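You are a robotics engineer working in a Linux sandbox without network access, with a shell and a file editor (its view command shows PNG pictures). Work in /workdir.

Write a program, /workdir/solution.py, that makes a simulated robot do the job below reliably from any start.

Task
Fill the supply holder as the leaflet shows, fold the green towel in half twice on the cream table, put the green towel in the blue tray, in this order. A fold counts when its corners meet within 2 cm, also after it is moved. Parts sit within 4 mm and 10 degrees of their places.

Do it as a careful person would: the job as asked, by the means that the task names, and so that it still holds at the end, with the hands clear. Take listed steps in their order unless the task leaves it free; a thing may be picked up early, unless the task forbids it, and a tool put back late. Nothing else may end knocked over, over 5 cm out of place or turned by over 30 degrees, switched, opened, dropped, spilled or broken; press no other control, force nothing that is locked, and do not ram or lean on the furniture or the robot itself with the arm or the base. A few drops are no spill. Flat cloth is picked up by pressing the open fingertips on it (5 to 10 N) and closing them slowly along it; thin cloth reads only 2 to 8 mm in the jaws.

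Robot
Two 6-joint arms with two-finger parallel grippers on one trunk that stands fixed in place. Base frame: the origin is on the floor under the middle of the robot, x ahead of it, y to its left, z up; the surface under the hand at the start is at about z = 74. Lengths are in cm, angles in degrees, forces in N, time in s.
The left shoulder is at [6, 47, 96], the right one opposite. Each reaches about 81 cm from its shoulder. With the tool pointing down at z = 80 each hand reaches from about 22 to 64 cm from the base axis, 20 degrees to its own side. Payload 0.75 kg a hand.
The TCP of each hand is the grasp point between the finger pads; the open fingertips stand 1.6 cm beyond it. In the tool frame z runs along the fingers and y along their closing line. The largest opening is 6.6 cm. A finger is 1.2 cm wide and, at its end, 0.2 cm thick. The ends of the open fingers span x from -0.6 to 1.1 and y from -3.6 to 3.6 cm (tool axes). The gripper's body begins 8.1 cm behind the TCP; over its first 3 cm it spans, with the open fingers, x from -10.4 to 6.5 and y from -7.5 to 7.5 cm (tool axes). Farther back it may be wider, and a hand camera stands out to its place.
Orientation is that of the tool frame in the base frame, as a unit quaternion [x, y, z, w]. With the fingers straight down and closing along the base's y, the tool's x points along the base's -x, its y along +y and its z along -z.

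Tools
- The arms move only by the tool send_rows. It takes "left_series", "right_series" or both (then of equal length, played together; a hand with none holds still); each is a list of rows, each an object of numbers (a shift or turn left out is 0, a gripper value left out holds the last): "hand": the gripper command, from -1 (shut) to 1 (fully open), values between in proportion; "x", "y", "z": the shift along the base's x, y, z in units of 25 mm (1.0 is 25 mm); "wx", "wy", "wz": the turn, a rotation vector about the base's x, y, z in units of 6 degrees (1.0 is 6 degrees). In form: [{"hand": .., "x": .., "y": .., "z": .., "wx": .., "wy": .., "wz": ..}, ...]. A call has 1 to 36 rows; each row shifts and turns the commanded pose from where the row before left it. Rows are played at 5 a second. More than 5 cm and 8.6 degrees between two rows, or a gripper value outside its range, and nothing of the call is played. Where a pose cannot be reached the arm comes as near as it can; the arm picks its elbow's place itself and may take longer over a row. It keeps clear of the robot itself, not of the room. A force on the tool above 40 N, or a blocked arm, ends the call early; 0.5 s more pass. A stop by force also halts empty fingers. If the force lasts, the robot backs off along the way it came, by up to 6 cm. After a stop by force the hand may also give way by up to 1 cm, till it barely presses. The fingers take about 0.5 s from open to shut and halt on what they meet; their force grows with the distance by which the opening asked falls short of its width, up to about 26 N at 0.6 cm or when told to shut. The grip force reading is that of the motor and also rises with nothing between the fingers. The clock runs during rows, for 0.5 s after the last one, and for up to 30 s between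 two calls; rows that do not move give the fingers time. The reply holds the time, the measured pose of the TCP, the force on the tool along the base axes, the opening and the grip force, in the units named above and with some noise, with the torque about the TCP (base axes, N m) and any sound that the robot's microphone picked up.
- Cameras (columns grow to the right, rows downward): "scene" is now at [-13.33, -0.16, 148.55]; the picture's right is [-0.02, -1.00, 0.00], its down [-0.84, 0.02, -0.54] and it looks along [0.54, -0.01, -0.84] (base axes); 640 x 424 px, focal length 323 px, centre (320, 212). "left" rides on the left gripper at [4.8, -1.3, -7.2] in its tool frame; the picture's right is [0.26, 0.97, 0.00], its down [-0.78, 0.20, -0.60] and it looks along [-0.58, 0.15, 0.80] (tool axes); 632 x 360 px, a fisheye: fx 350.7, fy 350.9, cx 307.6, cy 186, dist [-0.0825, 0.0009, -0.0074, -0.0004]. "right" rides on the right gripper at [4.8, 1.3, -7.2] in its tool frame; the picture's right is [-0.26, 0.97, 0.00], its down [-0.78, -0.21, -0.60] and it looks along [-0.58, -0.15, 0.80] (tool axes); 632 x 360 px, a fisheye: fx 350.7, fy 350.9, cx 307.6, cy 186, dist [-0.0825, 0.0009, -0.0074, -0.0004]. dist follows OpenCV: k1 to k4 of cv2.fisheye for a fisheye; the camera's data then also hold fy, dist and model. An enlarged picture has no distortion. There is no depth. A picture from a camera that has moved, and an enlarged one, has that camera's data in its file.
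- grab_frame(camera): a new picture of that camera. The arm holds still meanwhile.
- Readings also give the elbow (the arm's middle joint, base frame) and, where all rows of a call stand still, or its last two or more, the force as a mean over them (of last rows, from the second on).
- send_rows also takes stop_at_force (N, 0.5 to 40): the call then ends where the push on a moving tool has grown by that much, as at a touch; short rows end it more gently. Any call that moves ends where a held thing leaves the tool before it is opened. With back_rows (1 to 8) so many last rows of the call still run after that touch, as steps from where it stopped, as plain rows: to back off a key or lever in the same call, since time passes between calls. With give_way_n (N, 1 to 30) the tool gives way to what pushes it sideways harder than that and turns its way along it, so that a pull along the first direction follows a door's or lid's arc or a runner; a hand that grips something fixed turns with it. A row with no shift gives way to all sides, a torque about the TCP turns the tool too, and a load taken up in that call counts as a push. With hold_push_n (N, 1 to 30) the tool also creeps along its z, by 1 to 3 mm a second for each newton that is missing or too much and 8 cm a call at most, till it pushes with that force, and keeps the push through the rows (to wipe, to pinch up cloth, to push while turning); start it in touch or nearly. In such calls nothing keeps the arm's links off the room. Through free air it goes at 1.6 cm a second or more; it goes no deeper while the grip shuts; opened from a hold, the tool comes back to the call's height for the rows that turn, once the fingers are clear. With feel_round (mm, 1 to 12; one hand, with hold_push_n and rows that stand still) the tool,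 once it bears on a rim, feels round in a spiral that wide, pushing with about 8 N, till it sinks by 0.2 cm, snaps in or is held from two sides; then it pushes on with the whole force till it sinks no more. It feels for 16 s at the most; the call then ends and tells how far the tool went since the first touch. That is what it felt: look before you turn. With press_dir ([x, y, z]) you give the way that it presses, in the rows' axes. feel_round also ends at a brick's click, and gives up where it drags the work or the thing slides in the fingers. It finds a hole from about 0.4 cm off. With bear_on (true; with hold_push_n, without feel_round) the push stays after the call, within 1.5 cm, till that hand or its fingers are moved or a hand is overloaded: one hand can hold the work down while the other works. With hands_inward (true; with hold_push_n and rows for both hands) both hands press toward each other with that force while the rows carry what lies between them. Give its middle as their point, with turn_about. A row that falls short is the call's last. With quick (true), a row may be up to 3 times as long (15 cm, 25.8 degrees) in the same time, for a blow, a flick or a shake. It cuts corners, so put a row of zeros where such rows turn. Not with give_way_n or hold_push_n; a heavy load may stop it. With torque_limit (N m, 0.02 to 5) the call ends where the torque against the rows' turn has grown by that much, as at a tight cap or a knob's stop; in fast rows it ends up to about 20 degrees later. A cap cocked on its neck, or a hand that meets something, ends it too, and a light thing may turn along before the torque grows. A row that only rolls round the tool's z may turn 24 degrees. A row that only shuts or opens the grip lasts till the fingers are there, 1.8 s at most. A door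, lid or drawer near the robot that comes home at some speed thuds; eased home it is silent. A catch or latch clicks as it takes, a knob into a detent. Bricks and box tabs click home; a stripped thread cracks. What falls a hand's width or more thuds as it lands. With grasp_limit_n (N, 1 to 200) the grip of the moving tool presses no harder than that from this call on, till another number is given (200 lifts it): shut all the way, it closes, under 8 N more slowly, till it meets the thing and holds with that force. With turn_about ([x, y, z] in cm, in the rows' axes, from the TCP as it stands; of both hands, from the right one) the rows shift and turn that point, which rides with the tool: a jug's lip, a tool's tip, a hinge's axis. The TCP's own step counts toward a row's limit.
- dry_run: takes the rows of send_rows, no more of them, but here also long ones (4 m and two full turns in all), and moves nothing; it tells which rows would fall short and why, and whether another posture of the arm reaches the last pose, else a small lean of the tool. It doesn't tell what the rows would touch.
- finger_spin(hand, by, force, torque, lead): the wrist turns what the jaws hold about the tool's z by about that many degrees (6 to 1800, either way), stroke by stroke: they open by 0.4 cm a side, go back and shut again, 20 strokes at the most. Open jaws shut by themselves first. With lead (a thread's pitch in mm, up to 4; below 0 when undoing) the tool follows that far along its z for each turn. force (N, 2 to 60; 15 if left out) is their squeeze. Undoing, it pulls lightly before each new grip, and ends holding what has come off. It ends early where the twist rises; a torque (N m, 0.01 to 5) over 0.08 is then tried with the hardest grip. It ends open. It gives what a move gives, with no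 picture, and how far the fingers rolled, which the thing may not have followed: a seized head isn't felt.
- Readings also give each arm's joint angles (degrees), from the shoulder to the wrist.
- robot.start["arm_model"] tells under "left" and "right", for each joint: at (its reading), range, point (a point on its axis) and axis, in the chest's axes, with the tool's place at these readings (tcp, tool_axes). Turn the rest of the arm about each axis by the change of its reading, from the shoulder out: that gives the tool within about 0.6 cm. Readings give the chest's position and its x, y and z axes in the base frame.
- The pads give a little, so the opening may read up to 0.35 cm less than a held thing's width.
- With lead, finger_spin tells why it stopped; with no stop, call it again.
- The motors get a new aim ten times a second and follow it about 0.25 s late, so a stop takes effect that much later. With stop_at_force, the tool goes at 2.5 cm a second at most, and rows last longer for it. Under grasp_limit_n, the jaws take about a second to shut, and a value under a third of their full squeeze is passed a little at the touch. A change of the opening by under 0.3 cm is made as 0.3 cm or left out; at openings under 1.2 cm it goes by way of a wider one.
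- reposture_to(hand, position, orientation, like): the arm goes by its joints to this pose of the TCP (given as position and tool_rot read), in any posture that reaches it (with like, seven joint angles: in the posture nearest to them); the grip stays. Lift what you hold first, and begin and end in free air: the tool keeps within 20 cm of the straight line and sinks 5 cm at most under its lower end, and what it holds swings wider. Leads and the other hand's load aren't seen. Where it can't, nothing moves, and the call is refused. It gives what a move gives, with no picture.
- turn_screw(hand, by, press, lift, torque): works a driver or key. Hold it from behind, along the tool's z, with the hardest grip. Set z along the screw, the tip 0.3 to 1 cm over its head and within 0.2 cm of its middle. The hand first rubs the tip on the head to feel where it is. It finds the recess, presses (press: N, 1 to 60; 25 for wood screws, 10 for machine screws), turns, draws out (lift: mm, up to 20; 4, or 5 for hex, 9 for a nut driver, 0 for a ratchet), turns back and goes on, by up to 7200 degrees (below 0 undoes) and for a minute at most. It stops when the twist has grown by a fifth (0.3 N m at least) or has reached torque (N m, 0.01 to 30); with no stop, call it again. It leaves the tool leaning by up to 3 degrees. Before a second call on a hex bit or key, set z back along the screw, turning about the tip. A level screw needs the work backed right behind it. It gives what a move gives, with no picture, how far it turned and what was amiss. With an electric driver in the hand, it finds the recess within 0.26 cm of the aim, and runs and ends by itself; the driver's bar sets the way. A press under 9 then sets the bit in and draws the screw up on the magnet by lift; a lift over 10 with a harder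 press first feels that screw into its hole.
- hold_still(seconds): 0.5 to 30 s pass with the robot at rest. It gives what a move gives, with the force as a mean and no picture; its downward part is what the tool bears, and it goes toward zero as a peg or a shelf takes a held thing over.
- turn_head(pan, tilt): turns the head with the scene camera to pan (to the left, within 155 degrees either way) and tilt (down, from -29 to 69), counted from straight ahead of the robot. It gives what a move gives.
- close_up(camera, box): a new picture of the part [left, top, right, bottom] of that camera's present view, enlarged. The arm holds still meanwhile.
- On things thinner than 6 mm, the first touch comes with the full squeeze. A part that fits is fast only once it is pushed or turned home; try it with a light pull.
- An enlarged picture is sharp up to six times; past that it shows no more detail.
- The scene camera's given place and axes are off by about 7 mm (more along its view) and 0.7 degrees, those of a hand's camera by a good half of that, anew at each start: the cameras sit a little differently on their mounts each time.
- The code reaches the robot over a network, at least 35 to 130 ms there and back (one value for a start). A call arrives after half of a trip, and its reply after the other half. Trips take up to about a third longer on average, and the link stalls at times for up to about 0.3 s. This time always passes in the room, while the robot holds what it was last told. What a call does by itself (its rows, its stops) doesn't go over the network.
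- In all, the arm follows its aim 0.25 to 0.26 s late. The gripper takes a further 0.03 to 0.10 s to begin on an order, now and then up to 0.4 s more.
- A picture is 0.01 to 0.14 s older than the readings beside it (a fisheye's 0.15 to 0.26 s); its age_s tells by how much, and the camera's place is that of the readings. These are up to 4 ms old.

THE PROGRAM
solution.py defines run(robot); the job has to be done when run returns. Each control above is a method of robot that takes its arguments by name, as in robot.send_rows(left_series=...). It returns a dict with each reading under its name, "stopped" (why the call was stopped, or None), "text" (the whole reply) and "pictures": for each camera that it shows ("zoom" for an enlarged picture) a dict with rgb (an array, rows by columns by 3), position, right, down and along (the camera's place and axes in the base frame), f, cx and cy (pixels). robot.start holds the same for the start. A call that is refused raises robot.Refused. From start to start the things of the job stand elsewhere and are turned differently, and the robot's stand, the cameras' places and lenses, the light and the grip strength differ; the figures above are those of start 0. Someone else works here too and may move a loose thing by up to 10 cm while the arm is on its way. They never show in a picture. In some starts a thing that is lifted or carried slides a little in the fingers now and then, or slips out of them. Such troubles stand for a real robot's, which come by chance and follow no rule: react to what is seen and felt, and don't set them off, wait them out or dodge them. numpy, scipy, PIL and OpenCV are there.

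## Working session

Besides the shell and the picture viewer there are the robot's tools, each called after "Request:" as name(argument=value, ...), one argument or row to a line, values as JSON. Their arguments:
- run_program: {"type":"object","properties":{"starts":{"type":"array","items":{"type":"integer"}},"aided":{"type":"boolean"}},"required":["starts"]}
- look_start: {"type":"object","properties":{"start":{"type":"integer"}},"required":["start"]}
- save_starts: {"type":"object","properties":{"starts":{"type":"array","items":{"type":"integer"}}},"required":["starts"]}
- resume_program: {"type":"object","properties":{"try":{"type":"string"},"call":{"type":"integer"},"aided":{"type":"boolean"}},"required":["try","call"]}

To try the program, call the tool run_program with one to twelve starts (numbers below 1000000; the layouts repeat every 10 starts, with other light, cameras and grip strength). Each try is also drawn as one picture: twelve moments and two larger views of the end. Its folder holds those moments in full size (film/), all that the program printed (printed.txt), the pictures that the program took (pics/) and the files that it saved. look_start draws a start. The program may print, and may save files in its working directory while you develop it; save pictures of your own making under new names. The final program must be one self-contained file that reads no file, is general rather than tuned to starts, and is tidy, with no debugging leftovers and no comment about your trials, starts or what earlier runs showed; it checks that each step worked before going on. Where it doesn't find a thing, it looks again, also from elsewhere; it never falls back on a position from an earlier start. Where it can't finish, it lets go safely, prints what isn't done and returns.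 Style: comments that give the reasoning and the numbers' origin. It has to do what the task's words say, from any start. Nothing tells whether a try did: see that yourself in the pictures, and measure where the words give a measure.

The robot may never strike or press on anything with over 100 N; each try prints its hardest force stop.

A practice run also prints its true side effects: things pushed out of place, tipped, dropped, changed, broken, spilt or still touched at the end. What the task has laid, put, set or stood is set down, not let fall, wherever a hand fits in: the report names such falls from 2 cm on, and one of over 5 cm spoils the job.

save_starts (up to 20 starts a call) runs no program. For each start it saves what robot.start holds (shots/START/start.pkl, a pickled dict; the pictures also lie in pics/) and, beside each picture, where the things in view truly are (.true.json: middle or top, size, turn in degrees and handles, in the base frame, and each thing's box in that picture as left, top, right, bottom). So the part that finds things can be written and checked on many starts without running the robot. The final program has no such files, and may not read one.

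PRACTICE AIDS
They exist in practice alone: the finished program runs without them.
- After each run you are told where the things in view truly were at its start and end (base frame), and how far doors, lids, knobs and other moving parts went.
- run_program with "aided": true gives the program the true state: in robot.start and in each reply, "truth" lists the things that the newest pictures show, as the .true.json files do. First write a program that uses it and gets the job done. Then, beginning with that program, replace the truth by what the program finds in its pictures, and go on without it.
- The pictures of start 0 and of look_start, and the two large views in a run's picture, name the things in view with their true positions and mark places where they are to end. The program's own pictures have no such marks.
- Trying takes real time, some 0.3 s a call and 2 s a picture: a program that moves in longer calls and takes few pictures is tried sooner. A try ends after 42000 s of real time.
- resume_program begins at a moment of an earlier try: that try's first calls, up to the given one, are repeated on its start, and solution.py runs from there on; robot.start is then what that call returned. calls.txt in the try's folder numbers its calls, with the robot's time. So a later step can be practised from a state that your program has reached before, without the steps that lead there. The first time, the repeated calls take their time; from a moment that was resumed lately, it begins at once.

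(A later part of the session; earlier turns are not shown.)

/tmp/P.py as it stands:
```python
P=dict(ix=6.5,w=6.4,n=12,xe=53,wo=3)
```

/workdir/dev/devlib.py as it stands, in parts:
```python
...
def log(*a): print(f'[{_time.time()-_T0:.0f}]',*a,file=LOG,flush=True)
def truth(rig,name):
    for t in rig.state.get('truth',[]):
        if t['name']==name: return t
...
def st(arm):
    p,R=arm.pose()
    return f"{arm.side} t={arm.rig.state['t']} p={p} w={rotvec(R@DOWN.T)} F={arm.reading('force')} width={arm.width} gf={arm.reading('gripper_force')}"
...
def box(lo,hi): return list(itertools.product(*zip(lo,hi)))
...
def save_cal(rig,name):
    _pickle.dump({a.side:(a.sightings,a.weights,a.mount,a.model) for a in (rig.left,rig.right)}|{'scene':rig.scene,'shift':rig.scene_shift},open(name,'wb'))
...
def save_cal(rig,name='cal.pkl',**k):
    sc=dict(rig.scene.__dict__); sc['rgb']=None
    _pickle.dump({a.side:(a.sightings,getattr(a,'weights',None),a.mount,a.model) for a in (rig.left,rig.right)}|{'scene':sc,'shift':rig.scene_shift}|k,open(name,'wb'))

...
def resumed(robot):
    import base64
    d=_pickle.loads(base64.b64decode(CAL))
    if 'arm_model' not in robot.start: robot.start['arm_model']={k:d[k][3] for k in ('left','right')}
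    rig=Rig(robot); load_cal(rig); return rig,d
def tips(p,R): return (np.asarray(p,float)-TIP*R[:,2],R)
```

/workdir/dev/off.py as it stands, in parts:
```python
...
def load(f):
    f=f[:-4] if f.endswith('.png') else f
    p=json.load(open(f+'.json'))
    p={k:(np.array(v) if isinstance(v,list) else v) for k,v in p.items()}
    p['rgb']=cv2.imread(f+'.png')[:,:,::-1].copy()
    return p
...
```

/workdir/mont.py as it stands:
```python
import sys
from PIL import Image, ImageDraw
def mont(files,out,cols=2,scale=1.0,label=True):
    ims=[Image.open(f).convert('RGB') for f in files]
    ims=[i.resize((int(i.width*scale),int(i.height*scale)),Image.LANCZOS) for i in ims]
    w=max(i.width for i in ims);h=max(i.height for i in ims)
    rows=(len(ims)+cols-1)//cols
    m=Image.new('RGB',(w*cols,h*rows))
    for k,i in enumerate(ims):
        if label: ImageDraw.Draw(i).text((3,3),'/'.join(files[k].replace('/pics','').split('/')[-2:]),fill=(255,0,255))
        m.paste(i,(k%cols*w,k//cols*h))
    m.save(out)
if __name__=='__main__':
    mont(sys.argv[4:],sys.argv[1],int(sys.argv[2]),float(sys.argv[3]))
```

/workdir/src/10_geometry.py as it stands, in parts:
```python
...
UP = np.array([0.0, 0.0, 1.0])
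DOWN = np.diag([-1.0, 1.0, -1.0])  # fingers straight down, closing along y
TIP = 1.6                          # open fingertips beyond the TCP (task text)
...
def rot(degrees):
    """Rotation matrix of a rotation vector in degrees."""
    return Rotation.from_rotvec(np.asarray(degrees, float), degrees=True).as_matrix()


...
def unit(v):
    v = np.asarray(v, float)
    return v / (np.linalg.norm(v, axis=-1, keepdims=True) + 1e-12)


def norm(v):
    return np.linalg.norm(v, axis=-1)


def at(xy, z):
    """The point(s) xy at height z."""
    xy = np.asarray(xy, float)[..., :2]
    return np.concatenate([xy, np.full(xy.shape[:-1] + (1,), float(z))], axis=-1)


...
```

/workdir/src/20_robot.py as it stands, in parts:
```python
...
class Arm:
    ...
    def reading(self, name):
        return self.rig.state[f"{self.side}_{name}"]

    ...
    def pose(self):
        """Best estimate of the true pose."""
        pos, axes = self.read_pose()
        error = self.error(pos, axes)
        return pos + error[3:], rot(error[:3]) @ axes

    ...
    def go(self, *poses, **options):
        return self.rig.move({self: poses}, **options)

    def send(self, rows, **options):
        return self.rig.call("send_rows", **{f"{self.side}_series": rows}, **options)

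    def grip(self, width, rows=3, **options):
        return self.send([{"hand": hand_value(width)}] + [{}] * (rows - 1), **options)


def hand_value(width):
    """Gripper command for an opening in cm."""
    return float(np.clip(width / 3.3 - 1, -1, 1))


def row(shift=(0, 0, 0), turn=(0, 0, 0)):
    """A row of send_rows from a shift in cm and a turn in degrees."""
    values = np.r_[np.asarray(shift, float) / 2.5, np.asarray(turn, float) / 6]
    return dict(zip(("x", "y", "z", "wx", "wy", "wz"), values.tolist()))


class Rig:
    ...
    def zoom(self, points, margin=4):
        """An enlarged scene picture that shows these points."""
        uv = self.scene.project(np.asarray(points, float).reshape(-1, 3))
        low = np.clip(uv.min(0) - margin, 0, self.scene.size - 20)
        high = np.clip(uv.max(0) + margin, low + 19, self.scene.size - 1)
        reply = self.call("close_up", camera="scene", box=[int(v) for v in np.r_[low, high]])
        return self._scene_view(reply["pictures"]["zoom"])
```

```bash
cd /workdir; cat src/*.py
```

```text
import copy
import itertools

import cv2
import numpy as np
from scipy.optimize import least_squares
from scipy.spatial.transform import Rotation

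TABLE = 74.0                       # height of the table top (task text)
UP = np.array([0.0, 0.0, 1.0])
DOWN = np.diag([-1.0, 1.0, -1.0])  # fingers straight down, closing along y
TIP = 1.6                          # open fingertips beyond the TCP (task text)


class Trouble(Exception):
    """A step did not work and cannot be mended."""


# ---------------------------------------------------------------- geometry

def rot(degrees):
    """Rotation matrix of a rotation vector in degrees."""
    return Rotation.from_rotvec(np.asarray(degrees, float), degrees=True).as_matrix()


def rotvec(matrix):
    return Rotation.from_matrix(matrix).as_rotvec(degrees=True)


def unit(v):
    v = np.asarray(v, float)
    return v / (np.linalg.norm(v, axis=-1, keepdims=True) + 1e-12)


def norm(v):
    return np.linalg.norm(v, axis=-1)


def at(xy, z):
    """The point(s) xy at height z."""
    xy = np.asarray(xy, float)[..., :2]
    return np.concatenate([xy, np.full(xy.shape[:-1] + (1,), float(z))], axis=-1)


def sample(image, uv, outside=0):
    """Bilinear look-up of an image at an array of pixel places."""
    flat = np.nan_to_num(np.asarray(uv, np.float32).reshape(-1, 2), nan=-9).clip(-9, 30000)
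    rows = np.pad(flat, ((0, -len(flat) % 1024), (0, 0))).reshape(-1, 1024, 2)  # remap limits its width
    out = cv2.remap(image, rows, None, cv2.INTER_LINEAR, borderValue=(outside,) * 3)
    return out.reshape((-1,) + image.shape[2:])[:len(flat)].reshape(np.shape(uv)[:-1] + image.shape[2:])


def blur(image, sigma):
    return cv2.GaussianBlur(image.astype(np.float32), (0, 0), sigma)


def disc(radius):
    size = 2 * int(round(radius)) + 1
    return cv2.getStructuringElement(cv2.MORPH_ELLIPSE, (size, size))


class View:
    """A picture with its camera (pinhole or fisheye)."""

    def __init__(self, picture):
        self.rgb = np.ascontiguousarray(picture["rgb"], np.uint8)
        self.pos = np.array(picture["position"], float)
        u, _, vt = np.linalg.svd(np.column_stack([picture[k] for k in ("right", "down", "along")]))
        self.axes = u @ vt
        self.focal = np.array([picture["f"], picture.get("fy", picture["f"])], float)
        self.centre = np.array([picture["cx"], picture["cy"]], float)
        self.size = np.array(self.rgb.shape[1::-1])
        self.dist = np.array(picture["dist"], float) if picture.get("model") == "fisheye" else None

    def _bend(self, angle):
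        return angle * (1 + sum(k * angle ** (2 * i + 2) for i, k in enumerate(self.dist)))

    def project(self, points):
        c = (np.asarray(points, float) - self.pos) @ self.axes
        if self.dist is None:
            return self.centre + self.focal * c[..., :2] / np.maximum(c[..., 2:], 1e-3)
        r = norm(c[..., :2])[..., None] + 1e-9
        angle = np.minimum(np.arctan2(r, c[..., 2:]), 1.3)  # the lens model folds back beyond this
        return self.centre + self.focal * c[..., :2] * self._bend(angle) / r

    def rays(self, uv):
        m = (np.asarray(uv, float) - self.centre) / self.focal
        if self.dist is None:
            return unit(at(m, 1)) @ self.axes.T
        r = norm(m)[..., None] + 1e-9
        angles = np.linspace(0, 1.3, 400)
        angle = np.interp(r, self._bend(angles), angles)
        return np.concatenate([m / r * np.sin(angle), np.cos(angle)], axis=-1) @ self.axes.T

    def on_plane(self, uv, z):
        """Where the pixels' rays meet the level plane at height z."""
        d = self.rays(uv)
        return self.pos + d * (z - self.pos[2]) / np.minimum(d[..., 2:], -1e-3)

    def inside(self, uv, margin=0):
        return np.all((uv >= margin) & (uv <= self.size - 1 - margin), axis=-1)

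    def moved(self, change, pivot):
        """This view with its camera turned about pivot (change[:3], degrees) and shifted (change[3:])."""
        view, turn = copy.copy(self), rot(change[:3])
        view.axes = turn @ self.axes
        view.pos = pivot + turn @ (self.pos - pivot) + change[3:]
        return view


class Plan:
    """A square grid over a level rectangle, for looking at the table straight from above."""

    def __init__(self, low, high, cell, z):
        self.low, self.cell, self.z = np.array(low, float)[:2], cell, z
        self.shape = tuple(np.ceil((np.array(high)[:2] - self.low) / cell).astype(int))[::-1]
        self.points = self.place(np.dstack(np.meshgrid(np.arange(self.shape[1]), np.arange(self.shape[0]))))

    def place(self, ij):
        return at(self.low + np.asarray(ij) * self.cell, self.z)

    def index(self, points):
        return (np.asarray(points)[..., :2] - self.low) / self.cell

    def draw(self, view, image):
        return sample(image, view.project(self.points))

# ---------------------------------------------------------------- arms

class Arm:
    """One arm: its kinematics and what has been learned of the error of its readings.

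    'True' poses are in the frame of the scene camera, in which everything is located.
    """

    JOINTS = [0, 1, 3, 4, 5, 6]    # the third of the seven listed joints is locked
    REACH = 59.3                   # shoulder to wrist: 60.6 when stretched, less a margin
    WRIST = 20.0                   # wrist to TCP (arm model)

    def __init__(self, rig, side):
        self.rig, self.side = rig, side
        self.sign = 1 if side == "left" else -1
        self.model = rig.state["arm_model"][side]
        self.chest = np.array(rig.state["chest position"], float)
        self.shoulder = self.chest + self.model["point"][1]
        self.sightings = []        # (read TCP, Jacobian, error as turn and shift)
        self.mount = np.zeros(3)   # true less given place of the hand camera, tool axes

    def reading(self, name):
        return self.rig.state[f"{self.side}_{name}"]

    @property
    def width(self):
        return self.reading("grip_width")

    def read_pose(self):
        return np.array(self.reading("position"), float), Rotation.from_quat(self.reading("tool_rot")).as_matrix()

    def _kinematics(self, angles):
        """TCP, tool axes, and the Jacobian (turn, shift) per degree of each joint."""
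        m, turn, shift, axes, points = self.model, np.eye(3), self.chest, [], []
        for j in self.JOINTS:
            axis, point = np.array(m["axis"][j]), np.array(m["point"][j])
            axes.append(turn @ axis)
            points.append(turn @ point + shift)
            step = rot(axis * (angles[j] - m["at"][j]))
            shift, turn = shift + turn @ (point - step @ point), turn @ step
        tcp, axes = turn @ m["tcp"] + shift, np.array(axes)
        jacobian = np.hstack([axes, np.radians(np.cross(axes, tcp - np.array(points)))]).T
        return tcp, turn @ np.array(m["tool_axes"]).T, jacobian

    def _jacobian_at(self, pos, axes):
        angles = np.array(self.reading("joint angles"), float)
        for _ in range(25):
            tcp, tool, jacobian = self._kinematics(angles)
            miss = np.r_[rotvec(axes @ tool.T), pos - tcp]
            if norm(miss) < 0.3:
                break
            step = np.linalg.solve(jacobian.T @ jacobian + 1e-3 * np.eye(6), jacobian.T @ miss)
            angles[self.JOINTS] += step / max(1, np.abs(step).max() / 20)
        return jacobian

    @staticmethod
    def _covariance(a, b):
        """Prior of the error at two poses: offsets of the joints (the wrist's are the large ones),
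        the scene camera's own error, and a part that changes over a hand's length or two."""
        joints = np.diag(np.square([1.0, 1.0, 1.0, 4.0, 2.0, 3.0]))
        common = np.diag(np.square([0.5] * 3 + [1.0] * 3))
        local = np.diag(np.square([0.5] * 3 + [0.35] * 3)) * np.exp(-0.5 * (norm(a[0] - b[0]) / 15) ** 2)
        return a[1] @ joints @ b[1].T + common + local

    def learn(self, pos, axes):
        """Note that the tool is truly at this pose now."""
        read_pos, read_axes = self.read_pose()
        error = np.r_[rotvec(axes @ read_axes.T), pos - read_pos]
        self.sightings = [s for s in self.sightings if norm(s[0] - read_pos) > 2.5]
        self.sightings.append((read_pos, self._jacobian_at(read_pos, read_axes), error))
        play = np.diag(np.square([0.35] * 3 + [0.15] * 3) .tolist() * len(self.sightings))
        gram = np.block([[self._covariance(a, b) for b in self.sightings] for a in self.sightings])
        self.weights = np.linalg.solve(gram + play, np.concatenate([s[2] for s in self.sightings]))

    def error(self, pos, axes):
        """Expected error (turn, shift) of the readings at a pose: a Gaussian process over the sightings."""
        if not self.sightings:
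            return np.zeros(6)
        here = (pos, self._jacobian_at(pos, axes))
        return np.hstack([self._covariance(here, s) for s in self.sightings]) @ self.weights

    def pose(self):
        """Best estimate of the true pose."""
        pos, axes = self.read_pose()
        error = self.error(pos, axes)
        return pos + error[3:], rot(error[:3]) @ axes

    def to_reading(self, pos, axes):
        """What the arm will read when it is truly at this pose."""
        error = np.zeros(6)
        for _ in range(2):
            error = self.error(pos - error[3:], rot(-error[:3]) @ axes)
        return pos - error[3:], rot(-error[:3]) @ axes

    def reaches(self, pos, axes):
        pos, axes = self.to_reading(np.asarray(pos, float), axes)
        return norm(pos - self.WRIST * axes[:, 2] - self.shoulder) < self.REACH

    def look(self):
        """A hand picture, its camera placed by the best estimate; also the TCP that goes with it."""
        self.rig.call("hold_still", seconds=0.5)  # the picture is up to 0.26 s old: let the arm settle
        view = View(self.rig.call("grab_frame", camera=self.side)["pictures"][self.side])
        read_pos, read_axes = self.read_pose()
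        view.pos = view.pos + read_axes @ self.mount
        error = self.error(read_pos, read_axes)
        return view.moved(error, read_pos), read_pos + error[3:]

    def correct(self, change):
        """Learn from a picture whose camera had to be moved by change (about the TCP) to fit."""
        pos, axes = self.pose()
        self.learn(pos + change[3:], rot(change[:3]) @ axes)

    def go(self, *poses, **options):
        return self.rig.move({self: poses}, **options)

    def send(self, rows, **options):
        return self.rig.call("send_rows", **{f"{self.side}_series": rows}, **options)

    def grip(self, width, rows=3, **options):
        return self.send([{"hand": hand_value(width)}] + [{}] * (rows - 1), **options)


def hand_value(width):
    """Gripper command for an opening in cm."""
    return float(np.clip(width / 3.3 - 1, -1, 1))


def row(shift=(0, 0, 0), turn=(0, 0, 0)):
    """A row of send_rows from a shift in cm and a turn in degrees."""
    values = np.r_[np.asarray(shift, float) / 2.5, np.asarray(turn, float) / 6]
    return dict(zip(("x", "y", "z", "wx", "wy", "wz"), values.tolist()))


class Rig:
    """The robot with its latest readings."""

    def __init__(self, robot):
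        self.robot, self.state = robot, dict(robot.start)
        self.left, self.right = Arm(self, "left"), Arm(self, "right")
        self.scene = None
        self.scene_shift = np.zeros(3)

    def call(self, name, **arguments):
        reply = getattr(self.robot, name)(**arguments)
        self.state.update(reply)
        return reply

    def move(self, paths, speed=15.0, opening=None, **options):
        """Lead one or both tools through lists of true poses, at speed cm/s. Returns why it stopped, or None."""
        legs = {}
        for arm, poses in paths.items():
            read = [arm.read_pose()] + [arm.to_reading(np.asarray(p, float), r) for p, r in poses]
            legs[arm] = [(b[0] - a[0], rotvec(b[1] @ a[1].T)) for a, b in zip(read, read[1:])]
        series = {arm: [] for arm in paths}
        for leg in zip(*legs.values()):  # five rows a second; 6 degrees a row stays under the limit
            count = int(np.ceil(max(max(norm(d) * 5 / speed, norm(w) / 6, 1) for d, w in leg)))
            for arm, (d, w) in zip(legs, leg):
                series[arm] += [row(d / count, w / count) for _ in range(count)]
        for rows in series.values():
            if opening is not None:
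                rows[0]["hand"] = hand_value(opening)
        total = len(next(iter(series.values())))
        for first in range(0, total, 36):
            part = {f"{arm.side}_series": rows[first:first + 36] for arm, rows in series.items()}
            stopped = self.call("send_rows", **part, **options)["stopped"]
            if stopped:
                return stopped
        return None

    def aim_head(self, pan, tilt):
        self.call("turn_head", pan=pan, tilt=tilt)
        self.call("hold_still", seconds=0.5)
        self.scene = self._scene_view(self.call("grab_frame", camera="scene")["pictures"]["scene"])

    def _scene_view(self, picture):
        view = View(picture)
        view.pos = view.pos + self.scene_shift
        return view

    def zoom(self, points, margin=4):
        """An enlarged scene picture that shows these points."""
        uv = self.scene.project(np.asarray(points, float).reshape(-1, 3))
        low = np.clip(uv.min(0) - margin, 0, self.scene.size - 20)
        high = np.clip(uv.max(0) + margin, low + 19, self.scene.size - 1)
        reply = self.call("close_up", camera="scene", box=[int(v) for v in np.r_[low, high]])
        return self._scene_view(reply["pictures"]["zoom"])

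# ---------------------------------------------------------------- where the hands truly are

def greenness(rgb):
    """How far green exceeds both other colours: about 0.16 on the towel's checks, 0 on table and tray."""
    c = blur(rgb, 0.7)
    return np.clip((c[..., 1] - np.maximum(c[..., 0], c[..., 2])) / (c.sum(2) + 30), 0, 1)


def dark_mask(view):
    """The black fingers (and the lens's dark corners) in a hand picture."""
    value = blur(view.rgb, 1.0).max(2)
    grey = value - blur(view.rgb, 1.0).min(2) < 0.33 * value + 6
    dark = (value < 0.42 * np.percentile(value, 90)) & grey
    return cv2.morphologyEx(dark.astype(np.uint8), cv2.MORPH_OPEN, disc(1))


def find_mount(arm, view):
    """Correct the hand camera's place on its mount from where the two fingertips show. False if they don't."""
    pos, axes = arm.pose()
    tips = pos + np.array([[0.6, s * (arm.width / 2 + 0.06), TIP] for s in (-1, 1)]) @ axes.T
    _, labels = cv2.connectedComponents(dark_mask(view))
    seen = []
    for tip, side in zip(tips, (-1, 1)):
        expected = view.project(tip)
        inner = view.project(tip + axes @ [0, side * 0.7, -2.5]).astype(int)  # well inside that finger
        label = labels[inner[1], inner[0]]
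        pixels = np.argwhere(labels == label)[:, ::-1]
        pixels = pixels[norm(pixels - expected) < 45]
        if label == 0 or len(pixels) < 100:
            return False
        outward = unit(view.project(tip + axes @ [0.1, -side * 0.04, 0]) - expected)
        seen.append(pixels[np.argsort(pixels @ outward)[-3:]].mean(0))
    fit = least_squares(lambda d: (view.project(tips - axes @ d) - seen).ravel(), np.zeros(3))
    if np.abs(fit.fun).max() > 3.5 or norm(arm.mount + fit.x) > 1.2:
        return False
    arm.mount = arm.mount + fit.x
    return True


def match_towel(view, tcp, plan, pattern, span):
    """Move a hand camera till its picture of the flat towel matches pattern (greenness on plan).

    All turns up to span degrees are tried, since the checks repeat. Returns (correlation, change).
    """
    uv = np.dstack(np.meshgrid(np.arange(6, view.size[0] - 6, 4), np.arange(4, view.size[1] - 4, 4))).reshape(-1, 2)
    clear = cv2.dilate(dark_mask(view), disc(7))[uv[:, 1], uv[:, 0]] == 0
    uv = uv[clear & (view.rays(uv)[:, 2] < -0.55)]
    rays, green = view.rays(uv), greenness(view.rgb)

    def standard(values):
        return (values - values.mean(-1, keepdims=True)) / (values.std(-1, keepdims=True) + 1e-6)

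    def hits(change, every):
        turn = rot(change[:3])
        origin, d = tcp + turn @ (view.pos - tcp) + change[3:], rays[::every] @ turn.T
        return plan.index(origin + d * (plan.z - origin[2]) / d[:, 2:])

    def refine(change, reference, seen, every):
        def misfit(x):
            return standard(sample(reference, hits(x, every))) - seen

        def slopes(x):  # wide differences: the look-up resolves 1/32 pixel only
            return np.column_stack([(misfit(x + e) - misfit(x - e)) / (2 * e.max())
                                    for e in np.diag([0.1] * 3 + [0.03] * 3)])
        fit = least_squares(misfit, change, slopes, loss="soft_l1", f_scale=0.5, max_nfev=25, x_scale=[3] * 3 + [1] * 3)
        return 1 - np.mean(fit.fun ** 2) / 2, fit.x

    coarse, seen = blur(pattern, 0.35 / plan.cell), standard(sample(blur(green, 4), uv[::5]))
    shifts = np.array(list(itertools.product(np.arange(-2, 2.1), repeat=2)))
    candidates = []
    for turn in itertools.product(np.arange(-span, span + 0.1, 2), repeat=3):
        scores = standard(sample(coarse, hits(np.r_[turn, 0, 0, 0], 5) + shifts[:, None] / plan.cell)) @ seen
        candidates.append((scores.max(), np.r_[turn, shifts[scores.argmax()], 0]))
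    candidates.sort(key=lambda c: -c[0])
    _, best = max((refine(c, coarse, seen, 5) for _, c in candidates[:8]), key=lambda c: c[0])
    return refine(best, blur(pattern, 0.1 / plan.cell), standard(sample(blur(green, 1), uv)), 1)
```

```bash
cd /workdir; cat dev/devlib.py dev/exp4.py dev/exp5.py; cat build.sh dev/mk.sh dev/show.sh; cat runs/010_start1/log.txt; tail -30 runs/010_start1/calls.txt | cut -c1-400
```

```text
# ---- dev helpers
import pickle as _pickle
LOG=open('log.txt','w')
np.set_printoptions(precision=2,suppress=True,linewidth=200)
import time as _time
_T0=_time.time()
def log(*a): print(f'[{_time.time()-_T0:.0f}]',*a,file=LOG,flush=True)
def truth(rig,name):
    for t in rig.state.get('truth',[]):
        if t['name']==name: return t
def tw(rig):
    t=truth(rig,'green towel')
    if not t: return 'no towel'
    c=np.array(t['own_corners'])
    return f"{c.tolist()} open {t.get('lies_open')} top {t.get('top_z')}"
def st(arm):
    p,R=arm.pose()
    return f"{arm.side} t={arm.rig.state['t']} p={p} w={rotvec(R@DOWN.T)} F={arm.reading('force')} width={arm.width} gf={arm.reading('gripper_force')}"
def lean(arm,p,a):
    d=unit(np.array(p[:2])-arm.shoulder[:2]); return rot(np.array([d[1],-d[0],0])*a)
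def box(lo,hi): return list(itertools.product(*zip(lo,hi)))
def park(rig): rig.move({a:[([25,a.sign*50,108],DOWN)] for a in (rig.left,rig.right)},speed=20)
def save_cal(rig,name):
    _pickle.dump({a.side:(a.sightings,a.weights,a.mount,a.model) for a in (rig.left,rig.right)}|{'scene':rig.scene,'shift':rig.scene_shift},open(name,'wb'))
def calibrate(rig):
    park(rig); rig.aim_head(5,50)
    c=np.array(truth(rig,'green towel')['centre'])
    sv=rig.zoom(box(c-[17,24,0],c+[17,24,0]))
    plan=Plan([15,-35],[85,35],0.1,74.1); ref=plan.draw(sv,greenness(sv.rgb))
    for arm in (rig.left,rig.right):
        for i,(dx,y,z,a) in enumerate([(-10,12,90,0),(6,12,85,20),(-11,15,83,0)]):
            p=[c[0]+dx,arm.sign*y,z]; arm.go((p,lean(arm,p,a)@DOWN))
            v,tcp=arm.look()
            if i==0:
                log('mount',find_mount(arm,v),arm.mount); v,tcp=arm.look()
            s,x=match_towel(v,tcp,plan,ref,9 if i==0 else 3); arm.correct(x); log(arm.side,s,x)
        arm.go(([28,arm.sign*35,100],DOWN))
    return c,plan,ref
def corners(plan,ref):
    m=cv2.morphologyEx((ref>0.06).astype('u1'),cv2.MORPH_CLOSE,disc(12))
    cs=max(cv2.findContours(m,cv2.RETR_EXTERNAL,cv2.CHAIN_APPROX_NONE)[0],key=cv2.contourArea)[:,0]
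    P=plan.place(cs)
    return np.array([P[np.argmax(P[:,:2]@d)] for d in ([-1,1],[-1,-1],[1,-1],[1,1])])
def upright(arm,p,yaw=0):
    for a in range(0,50,2):
        R=lean(arm,p,a)@rot([0,0,yaw])@DOWN
        y=unit(at(rot([0,0,yaw])[:,1],0)); z=unit(R[:,2]-y*(R[:,2]@y)); R=np.c_[np.cross(y,z),y,z]
        if arm.reaches(np.array(p)-TIP*z,R): return R
    return R

def load_cal(rig):
    import base64
    d=_pickle.loads(base64.b64decode(CAL))
    for a in (rig.left,rig.right): a.sightings,a.weights,a.mount,a.model=d[a.side]
    rig.scene=View.__new__(View); rig.scene.__dict__.update(d['scene']); rig.scene_shift=d['shift']
    return d
def save_cal(rig,name='cal.pkl',**k):
    sc=dict(rig.scene.__dict__); sc['rgb']=None
    _pickle.dump({a.side:(a.sightings,getattr(a,'weights',None),a.mount,a.model) for a in (rig.left,rig.right)}|{'scene':sc,'shift':rig.scene_shift}|k,open(name,'wb'))

def pinch2(rig,G,Rs,w,force=7,n=8,above=4):
    tcp={a:at(G[a],74.1)-TIP*Rs[a][:,2] for a in G}
    rig.move({a:[(tcp[a]+[0,0,above],Rs[a])] for a in G},opening=w,speed=20)
    rig.move({a:[(tcp[a]+[0,0,1.0],Rs[a])] for a in G},speed=8)
    rig.move({a:[(tcp[a]+[0,0,0.7],Rs[a])] for a in G})
    rows=[{}]*6+[{'hand':hand_value(x)} for x in np.linspace(w,0,n+1)[1:]]+[{}]*1
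    r=rig.call('send_rows',**{a.side+'_series':rows for a in G},hold_push_n=force,press_dir=[0,0,-1])
    if r['stopped']: rig.call('send_rows',**{a.side+'_series':[{'hand':-1}] for a in G})
    log('shut',[(a.pose()[0]+TIP*a.pose()[1][:,2]-G[a],a.width) for a in G],str(r['stopped'])[:20])
def carry(rig,paths,speed=12):
    for _ in range(4):
        s=rig.move(paths,speed=speed)
        if not s: return
        a=next(iter(paths)); k=int(np.argmin([norm(p-a.pose()[0]) for p,_ in paths[a]]))
        log('stop',s[:60],k,[b.width for b in paths])
        paths={b:v[min(k+1,len(v)-1):] for b,v in paths.items()}
def tool(yaw,lean=0):
    return rot([0,0,yaw])@rot([0,-lean,0])@DOWN
def least_lean(arm,p,yaw):
    for a in range(0,50,2):
        R=tool(yaw,a)
        if arm.reaches(np.array(p)-TIP*R[:,2],R): break
    return a
def fold_err(rig):
    t=truth(rig,'green towel');c=np.array(t['own_corners']);return f"L {c[3]-c[0]} R {c[2]-c[1]} open {t['lies_open']} top {t['top_z']}"
def resumed(robot):
    import base64
    d=_pickle.loads(base64.b64decode(CAL))
    if 'arm_model' not in robot.start: robot.start['arm_model']={k:d[k][3] for k in ('left','right')}
    rig=Rig(robot); load_cal(rig); return rig,d
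def tips(p,R): return (np.asarray(p,float)-TIP*R[:,2],R)
def run(robot):
    rig,d=resumed(robot); C=d['C']+np.array([[0,.6,0],[0,0,0],[.3,0,0],[.3,.6,0]]); c=d['c']
    shot=lambda s:(rig.zoom(box(c-[22,24,0],c+[15,24,10])),log(s,tw(rig)))
    L,R=rig.left,rig.right
    G={L:(C[3]+C[0])/2+[0,-P['iy'],0],R:(C[2]+C[1])/2+[0,P['iy'],0]}
    Rs={a:tool(-a.sign*90) for a in G}; log(P)
    pinch2(rig,G,Rs,P['w'],n=P['n'])
    shot('pinched')
    def path(pts): return {a:[tips([x,G[a][1]-a.sign*P['slack'],74+z],rot([0,-l,0])@Rs[a]) for x,z,l in pts] for a in G}
    xm=c[0]; xe=P['xe']
    carry(rig,path([(xm,6,0),(xm,15,0),(xe+2,14,0)])); shot('up'); log([a.width for a in G])
    carry(rig,path([(xe-2,10,10),(xe-7,5,20),(xe-11,2,30),(xe-13,1.5,30)])); shot('laid'); log([a.width for a in G])
    rig.call('send_rows',left_series=[{'hand':hand_value(P['wo'])},{}],right_series=[{'hand':hand_value(P['wo'])},{}])
    rig.move({a:[(a.pose()[0]+[-4,0,2.5],a.pose()[1]),(a.pose()[0]+[-4,0,10],Rs[a]),([32,a.sign*38,98],Rs[a])] for a in G},speed=22)
    shot('end'); log(fold_err(rig)); save_cal(rig,C=C,c=c)
def quad_err(rig):
    t=truth(rig,'green towel');c=np.array(t['own_corners']);return f"max {norm(c[:,None]-c[None]).max():.2f} rel {(c-c.mean(0))[:,:2].round(1).tolist()} mid {t['centre']} open {t['lies_open']} top {t['top_z']}"
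def run(robot):
    rig,d=resumed(robot); c=d['c']; OFF=np.array([-0.2,-1.0,0])
    shot=lambda s:(rig.zoom(box([28,-44,74],[60,24,90])),log(s,quad_err(rig)))
    R=rig.right
    C=np.array(truth(rig,'green towel')['own_corners'])+OFF
    l=(C[0]+C[3])/2;r=(C[1]+C[2])/2; u=unit(l-r); yaw=np.degrees(np.arctan2(-u[0],u[1]))
    G=(l+r)/2-P['ix']*np.array([u[1],-u[0],0]); log(P,G,yaw)
    R0=tool(yaw,least_lean(R,G,yaw))
    R.go((G+[-3,-8,16],R0),speed=22)
    pinch2(rig,{R:G},{R:R0},P['w'],n=P['n'])
    shot('pinched')
    xe=P['xe'];y=-10
    carry(rig,{R:[tips(at(G,80),R0),tips(at(G,95),R0)]}); shot('up'); log(R.width)
    path=lambda pts:{R:[tips([x,y,74+z],rot([0,-l,0])@tool(90)) for x,z,l in pts]}
    carry(rig,path([(xe+3,21,0)])); shot('turned')
    carry(rig,path([(xe,17,0),(xe-5,12,10),(xe-11,6,20),(xe-16,2.5,30),(xe-18,2,30)])); shot('laid'); log(R.width)
    R.grip(P['wo'],rows=2)
    p,Rr=R.pose()
    R.go((p+[-4,0,2.5],Rr),(p+[-4,0,10],tool(90)),([32,-38,98],tool(45)),speed=22)
    shot('end'); save_cal(rig,c=c)
#!/bin/bash
# [CAL=file.pkl] build.sh [extra dev files...]: concatenates the sources into solution.py
cd /workdir
if [ $# -gt 0 ]; then cat src/[1-8]*.py dev/devlib.py "$@" > solution.py; else cat src/*.py > solution.py; fi
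if [ -n "$CAL" ]; then echo "CAL='$(base64 -w0 $CAL)'" >> solution.py; fi
python3 -c "import ast;ast.parse(open('solution.py').read())"
#!/bin/bash
# mk.sh cal exp 'python overriding P'
cd /workdir; echo "$3" > /tmp/P.py; CAL=$1 ./build.sh $2 /tmp/P.py
#!/bin/bash
# show.sh n cols scale : logs and zoom montage of the last n runs
cd /workdir; F=""
for R in $(ls -d runs/* | tail -$1); do echo $R; cut -c1-${W:-200} $R/log.txt; tail -3 $R/printed.txt 2>/dev/null| cut -c1-300; F="$F $(ls $R/pics/*zoom.png | tail -${K:-4})"; done
python3 mont.py pics/a.png $2 $3 $F; date
[174] {'ix': 6.5, 'w': 6.4, 'n': 12, 'xe': 53, 'wo': 3} [38.18 -0.27 74.17] 0.21432236513421093
[260] shut [(array([0.18, 0.81, 0.36]), 0.19)] None
[262] pinched max 39.61 rel [[-0.8, 20.2], [-0.0, -18.3], [0.2, -19.4], [0.5, 17.4]] mid [38.9, 2.5, 74.3] open 0.5 top 76.2
[280] up max 19.33 rel [[-2.0, 10.3], [-0.9, -9.0], [2.1, -5.2], [0.6, 3.8]] mid [37.3, 1.2, 81.3] open 0.2 top 93.1
[280] 0.19
[287] turned max 19.05 rel [[-2.3, 10.2], [-0.9, -8.8], [2.7, -5.2], [0.6, 3.9]] mid [38.0, 0.8, 81.2] open 0.19 top 93.0
[298] laid max 17.29 rel [[-4.5, 9.0], [-0.4, -7.8], [4.3, -5.3], [0.5, 4.2]] mid [39.7, -1.4, 81.1] open 0.18 top 92.9
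[298] 0.19
[312] end max 18.45 rel [[-4.2, 9.6], [0.0, -7.3], [3.2, -7.3], [1.0, 4.9]] mid [41.4, -2.6, 76.2] open 0.26 top 81.9
28 39.6 s grab_frame
29 42.7 s send_rows
30 46.0 s send_rows
31 49.9 s send_rows
32 51.1 s send_rows
33 51.9 s send_rows
34 65.2 s send_rows
35 65.2 s close_up
36 67.7 s send_rows
37 67.8 s close_up
38 70.7 s send_rows
39 70.8 s close_up
40 72.0 s send_rows
41 75.5 s send_rows
42 75.6 s close_up
43 79.2 s send_rows
44 80.6 s send_rows
45 81.6 s send_rows
46 82.5 s send_rows
47 90.3 s send_rows
48 90.3 s close_up
49 93.0 s send_rows
50 93.1 s close_up
51 94.1 s send_rows
52 94.2 s close_up
53 95.7 s send_rows
54 95.8 s close_up
55 97.0 s send_rows
56 99.6 s send_rows
57 99.7 s close_up
```

```bash
cd /workdir; ls runs/010_start1 runs/010_start1/film runs/010_start1/pics | head -80; cat runs/010_start1/printed.txt | tail -20 | cut -c1-400
```

```text
runs/010_start1:
cal.pkl
calls.txt
film
film.png
log.txt
pics
printed.txt
solution.py

runs/010_start1/film:
00_43s.png
01_50s.png
02_50s.png
03_65s.png
04_71s.png
05_71s.png
06_79s.png
07_79s.png
08_90s.png
09_96s.png
10_96s.png
11_100s.png

runs/010_start1/pics:
055_zoom.json
055_zoom.png
063_zoom.json
063_zoom.png
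065_zoom.json
065_zoom.png
067_zoom.json
067_zoom.png
070_zoom.json
070_zoom.png
073_zoom.json
073_zoom.png
```

View /workdir/pics/a.png

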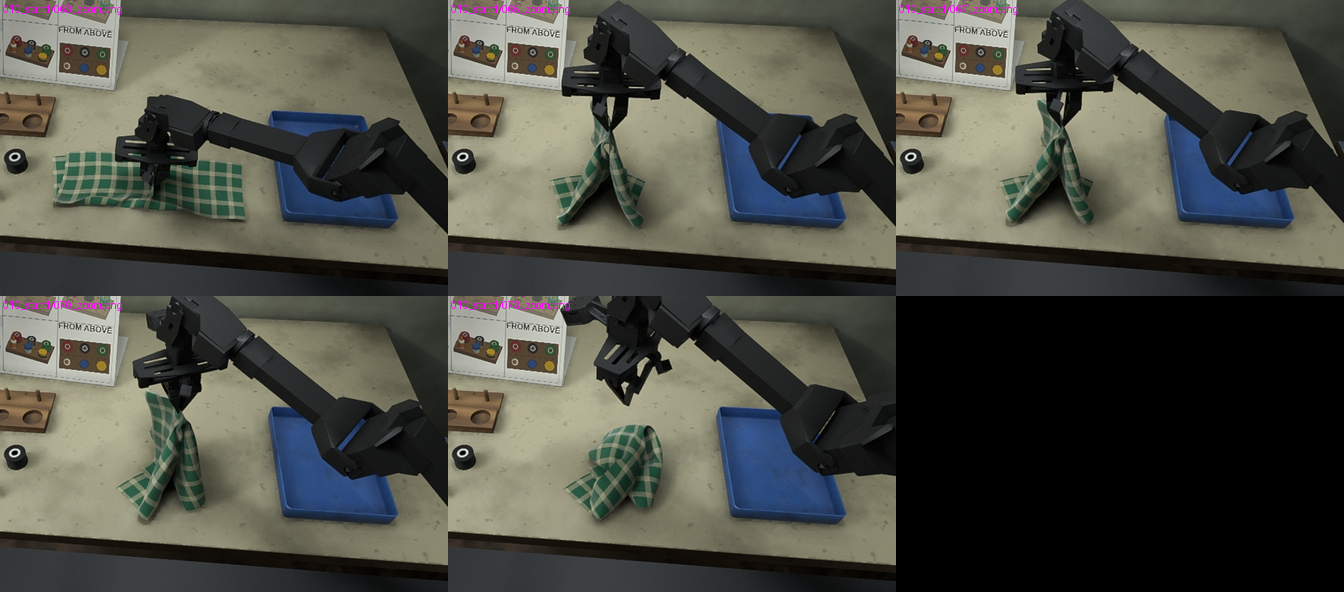

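```bash
cd /workdir
python3 - <<'E'
import json,glob,numpy as np
np.set_printoptions(precision=2,suppress=True)
for s in range(10):
    f=glob.glob(f'shots/{s}/pics/*scene*.true.json')[0]
    T=json.load(open(f)); T=T if isinstance(T,list) else T.get('things',T)
    for t in T:
        if t['name']=='green towel':
            c=np.array(t['own_corners']); a=c[1]-c[0]; b=c[3]-c[0]; a2=c[2]-c[3]; b2=c[2]-c[1]
            ang=lambda u,v:np.degrees(np.arccos(u@v/np.linalg.norm(u)/np.linalg.norm(v)))
            print(s,np.linalg.norm([a,a2,b,b2],axis=1),round(ang(a,b),1),round(ang(a2,b2),1),c[:,2],c.mean(0))
            if s==0: print(t)
E
cat > dev/exp6.py <<'E'
def cs(rig):
    t=truth(rig,'green towel');c=np.array(t['own_corners']);return f"{c.round(1).tolist()} max {norm(c[:,None]-c[None]).max():.1f} top {t['top_z']}"
def tipof(a):
    p,R=a.pose(); return p+TIP*R[:,2]
def follow(arm,poses,speed=12):
    for p in poses:
        for k in range(3):
            s=arm.go(p,speed=speed); miss=norm(arm.pose()[0]-p[0])
            if miss<2.5: break
            log('short',miss,s,arm.rig.state['text'][:400])
def sweep(arm,edge,inward,w=5.5,gap=1.0,tilt=3,force=7,n=10,keep=1.0,shot=None,flip=1,**kw):
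    u=unit(at(inward,0)); y=u*flip; R=np.c_[np.cross(y,-UP),y,-UP]; R=rot(np.cross(u,UP)*tilt)@R
    mid=at(edge,74.1)+u*(w/2-gap)
    arm.go(tips(mid+[0,0,5],R),opening=w,speed=20)
    arm.go(tips(mid+[0,0,1.5],R),speed=8); arm.go(tips(mid+[0,0,1.0],R))
    opt=dict(hold_push_n=force,press_dir=[0,0,-1],**kw)
    arm.send([{}]*6,bear_on=True,**opt); log('down',tipof(arm)-mid,st(arm),arm.reading('ft_torque'))
    ws=np.linspace(w,0,n+1)[1:]
    rows=[{'hand':hand_value(x),**row(u*keep*w/2/n)} for x in ws]
    if shot:
        arm.send(rows[:n//2],bear_on=True,**opt); shot('half'); log(tipof(arm)-mid,arm.width); rows=rows[n//2:]
    arm.send(rows+[{}],**opt); log('shut',tipof(arm)-mid,st(arm))
    return R
def run(robot):
    rig,d=resumed(robot); OFF=np.array([-0.2,-1.0,0])
    shot=lambda s:(rig.zoom(box([28,-30,74],[52,22,90])),log(s,cs(rig)))
    R=rig.right; log(P); log(cs(rig))
    C=np.array(truth(rig,'green towel')['own_corners'])+OFF
    l=(C[0]+C[3])/2;r=(C[1]+C[2])/2; u=unit(at(l-r,0)); ex=np.array([u[1],-u[0],0])
    E=r-6.5*ex; E[1]=min(C[1][1],C[2][1])
    near=lambda s:(rig.zoom(box(E-[8,6,0],E+[8,10,5])),log(s,cs(rig)))
    R0=sweep(R,E,u,shot=near,**P['sw']); near('pinched')
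    x=E[0]
    T=lambda y,z,l=0:tips([x,y,74+z],rot([l,0,0])@DOWN)
    follow(R,[T(-14,10)]); shot('up'); log(R.width)
    if R.width<0.08: return
    follow(R,[T(-8,28,15),T(-12,41,25),T(-20,40,20)]); rig.zoom(box([28,-30,74],[45,10,118])); log('hang',cs(rig),R.width)
    follow(R,[T(-14,35,20),T(-5,28,25),T(5,19,30),T(8,16,30)]); shot('half laid'); log(R.width)
    follow(R,[T(2,14,25),T(-5,8,20),T(-9,3,15)]); shot('laid'); log(R.width)
    R.grip(4,rows=3); p,Rr=R.pose()
    R.go((p+[0,-2,4],Rr),([32,-38,98],DOWN),speed=22)
    shot('end'); save_cal(rig)
E
dev/mk.sh runs/009_start1/cal.pkl dev/exp6.py "P=dict(sw=dict(w=5.5,gap=1.0,tilt=3))"
```

```text
0 [40.14 40.14 27.73 27.73] 87.8 87.8 [74.1 74.1 74.1 74.1] [41.65  2.45 74.1 ]
{'name': 'green towel', 'centre': [42.1, 2.2, 74.1], 'corners': [[29.5, -18.2, 74.1], [57.2, -16.9, 74.1], [53.8, 23.1, 74.1], [26.1, 21.8, 74.1]], 'top_z': 74.2, 'own_corners': [[26.1, 21.8, 74.1], [29.5, -18.2, 74.1], [57.2, -16.9, 74.1], [53.8, 23.1, 74.1]], 'lies_open': 1.0, 'box': [230, 148, 385, 241]}
1 [40.06 40.16 27.7  27.7 ] 87.9 87.7 [74.1 74.1 74.1 74.1] [49.95  0.83 74.1 ]
2 [40.18 40.08 27.69 27.7 ] 87.8 87.9 [74.1 74.1 74.1 74.1] [51.45  0.67 74.1 ]
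3 [40.13 40.13 27.73 27.73] 87.9 87.9 [74.1 74.1 74.1 74.1] [45.75 -1.1  74.1 ]
4 [40.11 40.11 27.72 27.72] 87.8 87.8 [74.1 74.1 74.1 74.1] [47.15 -0.9  74.1 ]
5 [40.12 40.12 27.7  27.7 ] 87.9 87.9 [74.1 74.1 74.1 74.1] [50.25  0.25 74.1 ]
6 [40.11 40.11 27.75 27.75] 87.8 87.8 [74.1 74.1 74.1 74.1] [43.55  1.85 74.1 ]
7 [40.1  40.1  27.71 27.71] 87.9 87.9 [74.1 74.1 74.1 74.1] [52.45 -0.85 74.1 ]
8 [40.09 40.09 27.71 27.71] 87.9 87.9 [74.1 74.1 74.1 74.1] [48.3   1.15 74.1 ]
9 [40.08 40.07 27.73 27.63] 87.7 87.9 [74.1 74.1 74.1 74.1] [44.42 -0.2  74.1 ]
```

Request:
resume_program(
  try="runs/009_start1",
  call=42,
  aided=true,
)

```text
start 1: the program ran to its end; ended at 109 s after 26 calls; force stops 0; side effects: none; picture: runs/011_start1/film.png
truly, at the start (base frame, cm): green wire spool middle [42.2, 47.9, 75.5], turned -106.0 degrees; red wire spool middle [43.5, 39.5, 75.5], turned 169.0 degrees; black wire spool middle [41.1, 29.8, 75.5], turned 156.0 degrees; glue bottle middle [32.7, 34.9, 77.9], turned -107.0 degrees; blue fuse jar middle [29.2, 43.0, 76.1], turned 176.0 degrees; yellow grease pot middle [32.2, 53.2, 75.6], turned 138.0 degrees; green towel middle [50.4, 0.6, 74.1], its own corners [[35.0, 20.6, 74.1], [37.2, -19.4, 74.1], [64.9, -19.0, 74.1], [62.7, 21.1, 74.1]], 100% lying open; cream table top [60.0, 1.5, 74.0], turned -90.0 degrees; towel tray top [45.0, -33.0, 74.4], turned -90.0 degrees; blue tray middle [45.0, -33.0, 75.7], turned -90.0 degrees
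truly, at the end (base frame, cm): green wire spool middle [42.2, 47.9, 75.5], turned -106.0 degrees; red wire spool middle [43.5, 39.5, 75.5], turned 169.0 degrees; black wire spool middle [41.1, 29.8, 75.5], turned 156.0 degrees; glue bottle middle [32.7, 34.9, 77.9], turned -107.0 degrees; blue fuse jar middle [29.2, 43.0, 76.1], turned 176.0 degrees; yellow grease pot middle [32.2, 53.2, 75.6], turned 138.0 degrees; green towel middle [38.6, -3.3, 75.1], its own corners [[44.0, -16.7, 74.1], [43.3, -10.7, 74.4], [43.9, -11.7, 74.4], [44.0, -12.6, 74.1]], 28% lying open; cream table top [60.0, 1.5, 74.0], turned -90.0 degrees; towel tray top [45.0, -33.0, 74.4], turned -90.0 degrees; blue tray middle [45.0, -33.0, 75.7], turned -90.0 degrees
```

```bash
cd /workdir; K=8 W=420 dev/show.sh 1 3 0.7
```

```text
runs/011_start1
[0] {'sw': {'w': 5.5, 'gap': 1.0, 'tilt': 3}}
[0] [[44.5, 21.4, 74.1], [44.8, -18.7, 74.1], [45.1, -19.9, 74.2], [45.1, 20.2, 74.3]] max 41.3 top 75.7
[22] down [-0.13  0.17  0.28] right t=83.2 p=[ 38.12 -19.07  75.97] w=[ 3.08 -0.03  0.43] F=[-3.3, -2.8, 14.4] width=5.54 gf=1.4 [-0.47, 0.04, -0.08]
[34] half [[44.5, 20.5, 74.1], [44.4, -19.3, 74.1], [44.3, -20.4, 74.1], [45.1, 19.3, 74.3]] max 40.9 top 75.7
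[34] [0.06 0.9  0.27] 2.58
[49] shut [0.21 2.39 0.35] right t=86.8 p=[ 38.44 -16.85  76.05] w=[ 3.12 -0.17  0.05] F=[-1.9, -4.5, 7.6] width=0.34 gf=31.7
[51] pinched [[44.4, 20.3, 74.1], [41.8, -18.5, 74.1], [42.8, -19.6, 74.8], [45.1, 19.1, 74.3]] max 39.9 top 77.0
[64] up [[44.4, 20.3, 74.1], [40.4, -15.6, 79.6], [41.5, -16.7, 81.7], [45.1, 19.0, 74.3]] max 37.9 top 84.0
[64] 0.3
[105] hang [[44.3, -21.3, 76.8], [40.5, -21.3, 112.2], [42.8, -22.2, 113.8], [44.4, -20.8, 78.3]] max 37.0 top 117.4 0.3
[158] half laid [[43.6, -16.8, 74.1], [40.5, 7.3, 86.9], [42.7, 6.1, 88.3], [43.6, -12.6, 74.1]] max 27.5 top 91.9
[158] 0.3
[196] laid [[44.1, -16.7, 74.1], [41.0, -9.3, 75.2], [43.1, -10.7, 77.0], [44.0, -12.6, 74.1]] max 8.1 top 80.1
[196] 0.3
[222] end [[44.0, -16.7, 74.1], [43.3, -10.7, 74.4], [43.9, -11.7, 74.4], [44.0, -12.6, 74.1]] max 6.0 top 78.1
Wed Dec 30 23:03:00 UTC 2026
```

View /workdir/pics/a.png

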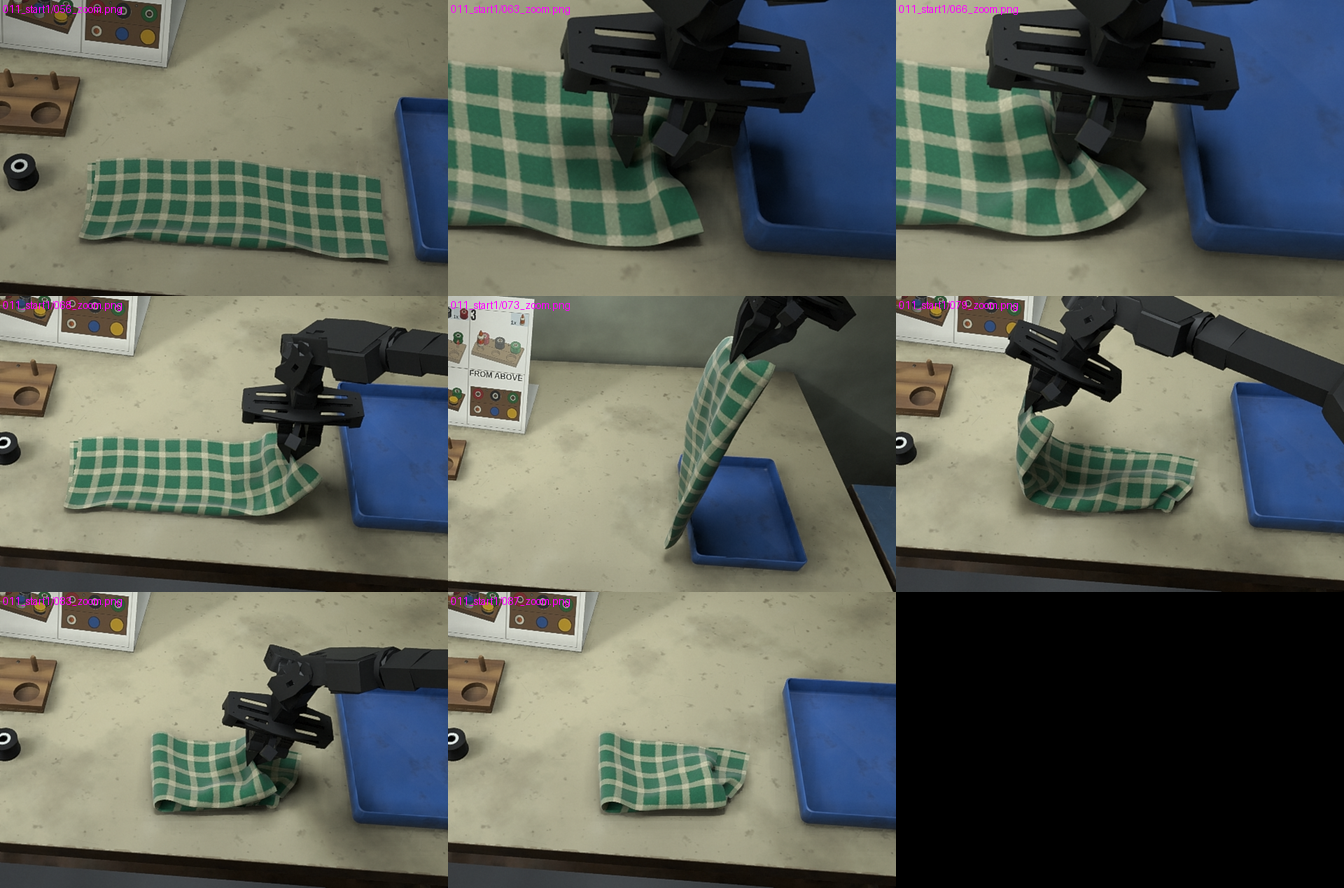

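```bash
cd /workdir
python3 - <<'E'
import re
s=open('/workdir/dev/exp6.py').read()
lib,run=s.split('def run(robot):')
open('/workdir/dev/devlib.py','a').write(lib)
open('/workdir/dev/exp6.py','w').write('def run(robot):'+run)
import pickle
d=pickle.load(open('/workdir/shots/1/start.pkl','rb'))
print(d['arm_model']['right']['range'])
E
cat > dev/exp7.py <<'E'
def run(robot):
    rig,d=resumed(robot); OFF=np.array([-0.2,-1.0,0])
    shot=lambda s:(rig.zoom(box([28,-26,74],[50,16,84])),log(s,cs(rig)))
    own=lambda:np.array(truth(rig,'green towel')['own_corners'])+OFF
    R=rig.right; log(P); C=own()
    l=(C[0]+C[3])/2;r=(C[1]+C[2])/2; u=unit(at(l-r,0)); ex=np.array([u[1],-u[0],0])
    E=r-6.5*ex; E[1]=min(C[1][1],C[2][1])
    near=lambda s:(rig.zoom(box(E-[8,6,0],E+[8,10,5])),log(s,cs(rig)))
    R0=sweep(R,E,u,**P['sw']); near('pinched')
    if R.width<0.08: return
    x=E[0]
    T=lambda y,z,l=0:tips([x,y,74+z],rot([l,0,0])@DOWN)
    log(R.go(T(-15,8),T(-10,28,15),T(-15,41,20),T(-22,40,20),speed=18)); rig.zoom(box([28,-30,74],[45,-12,85])); log('hang',cs(rig),R.width)
    log(R.go(*[T(*p) for p in P['lay']],speed=P['v'])); shot('half laid'); log(R.width,tipof(R))
    C=own(); ye=(C[0][1]+C[3][1])/2; x=(C[0][0]+C[3][0])/2-6.5
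    log(R.go(*[T(ye+a,b,c) for a,b,c in P['back']],speed=12)); E=np.array([x,ye,74]); near('laid'); log(R.width,tipof(R)-OFF)
    R.grip(6.6,rows=3); near('open'); p,Rr=R.pose()
    R.go((p+[0,-2,4],Rr),([32,-38,98],DOWN),speed=22)
    shot('end'); save_cal(rig)
E
dev/mk.sh runs/009_start1/cal.pkl dev/exp7.py "P=dict(sw=dict(w=4.0,gap=0.8,tilt=3,n=8),v=15,lay=[(-19,38,20),(-11,35,25),(-3,30,30),(5,22,35),(11,15,40)],back=[(15,13,35),(8,8,35),(2.5,3.5,35)])"
```

```text
[[-175.0, 175.0], [-104.0, 70.0], [0.0, 0.0], [2.0, 178.0], [-175.0, 175.0], [-105.0, 126.0], [-175.0, 175.0]]
```

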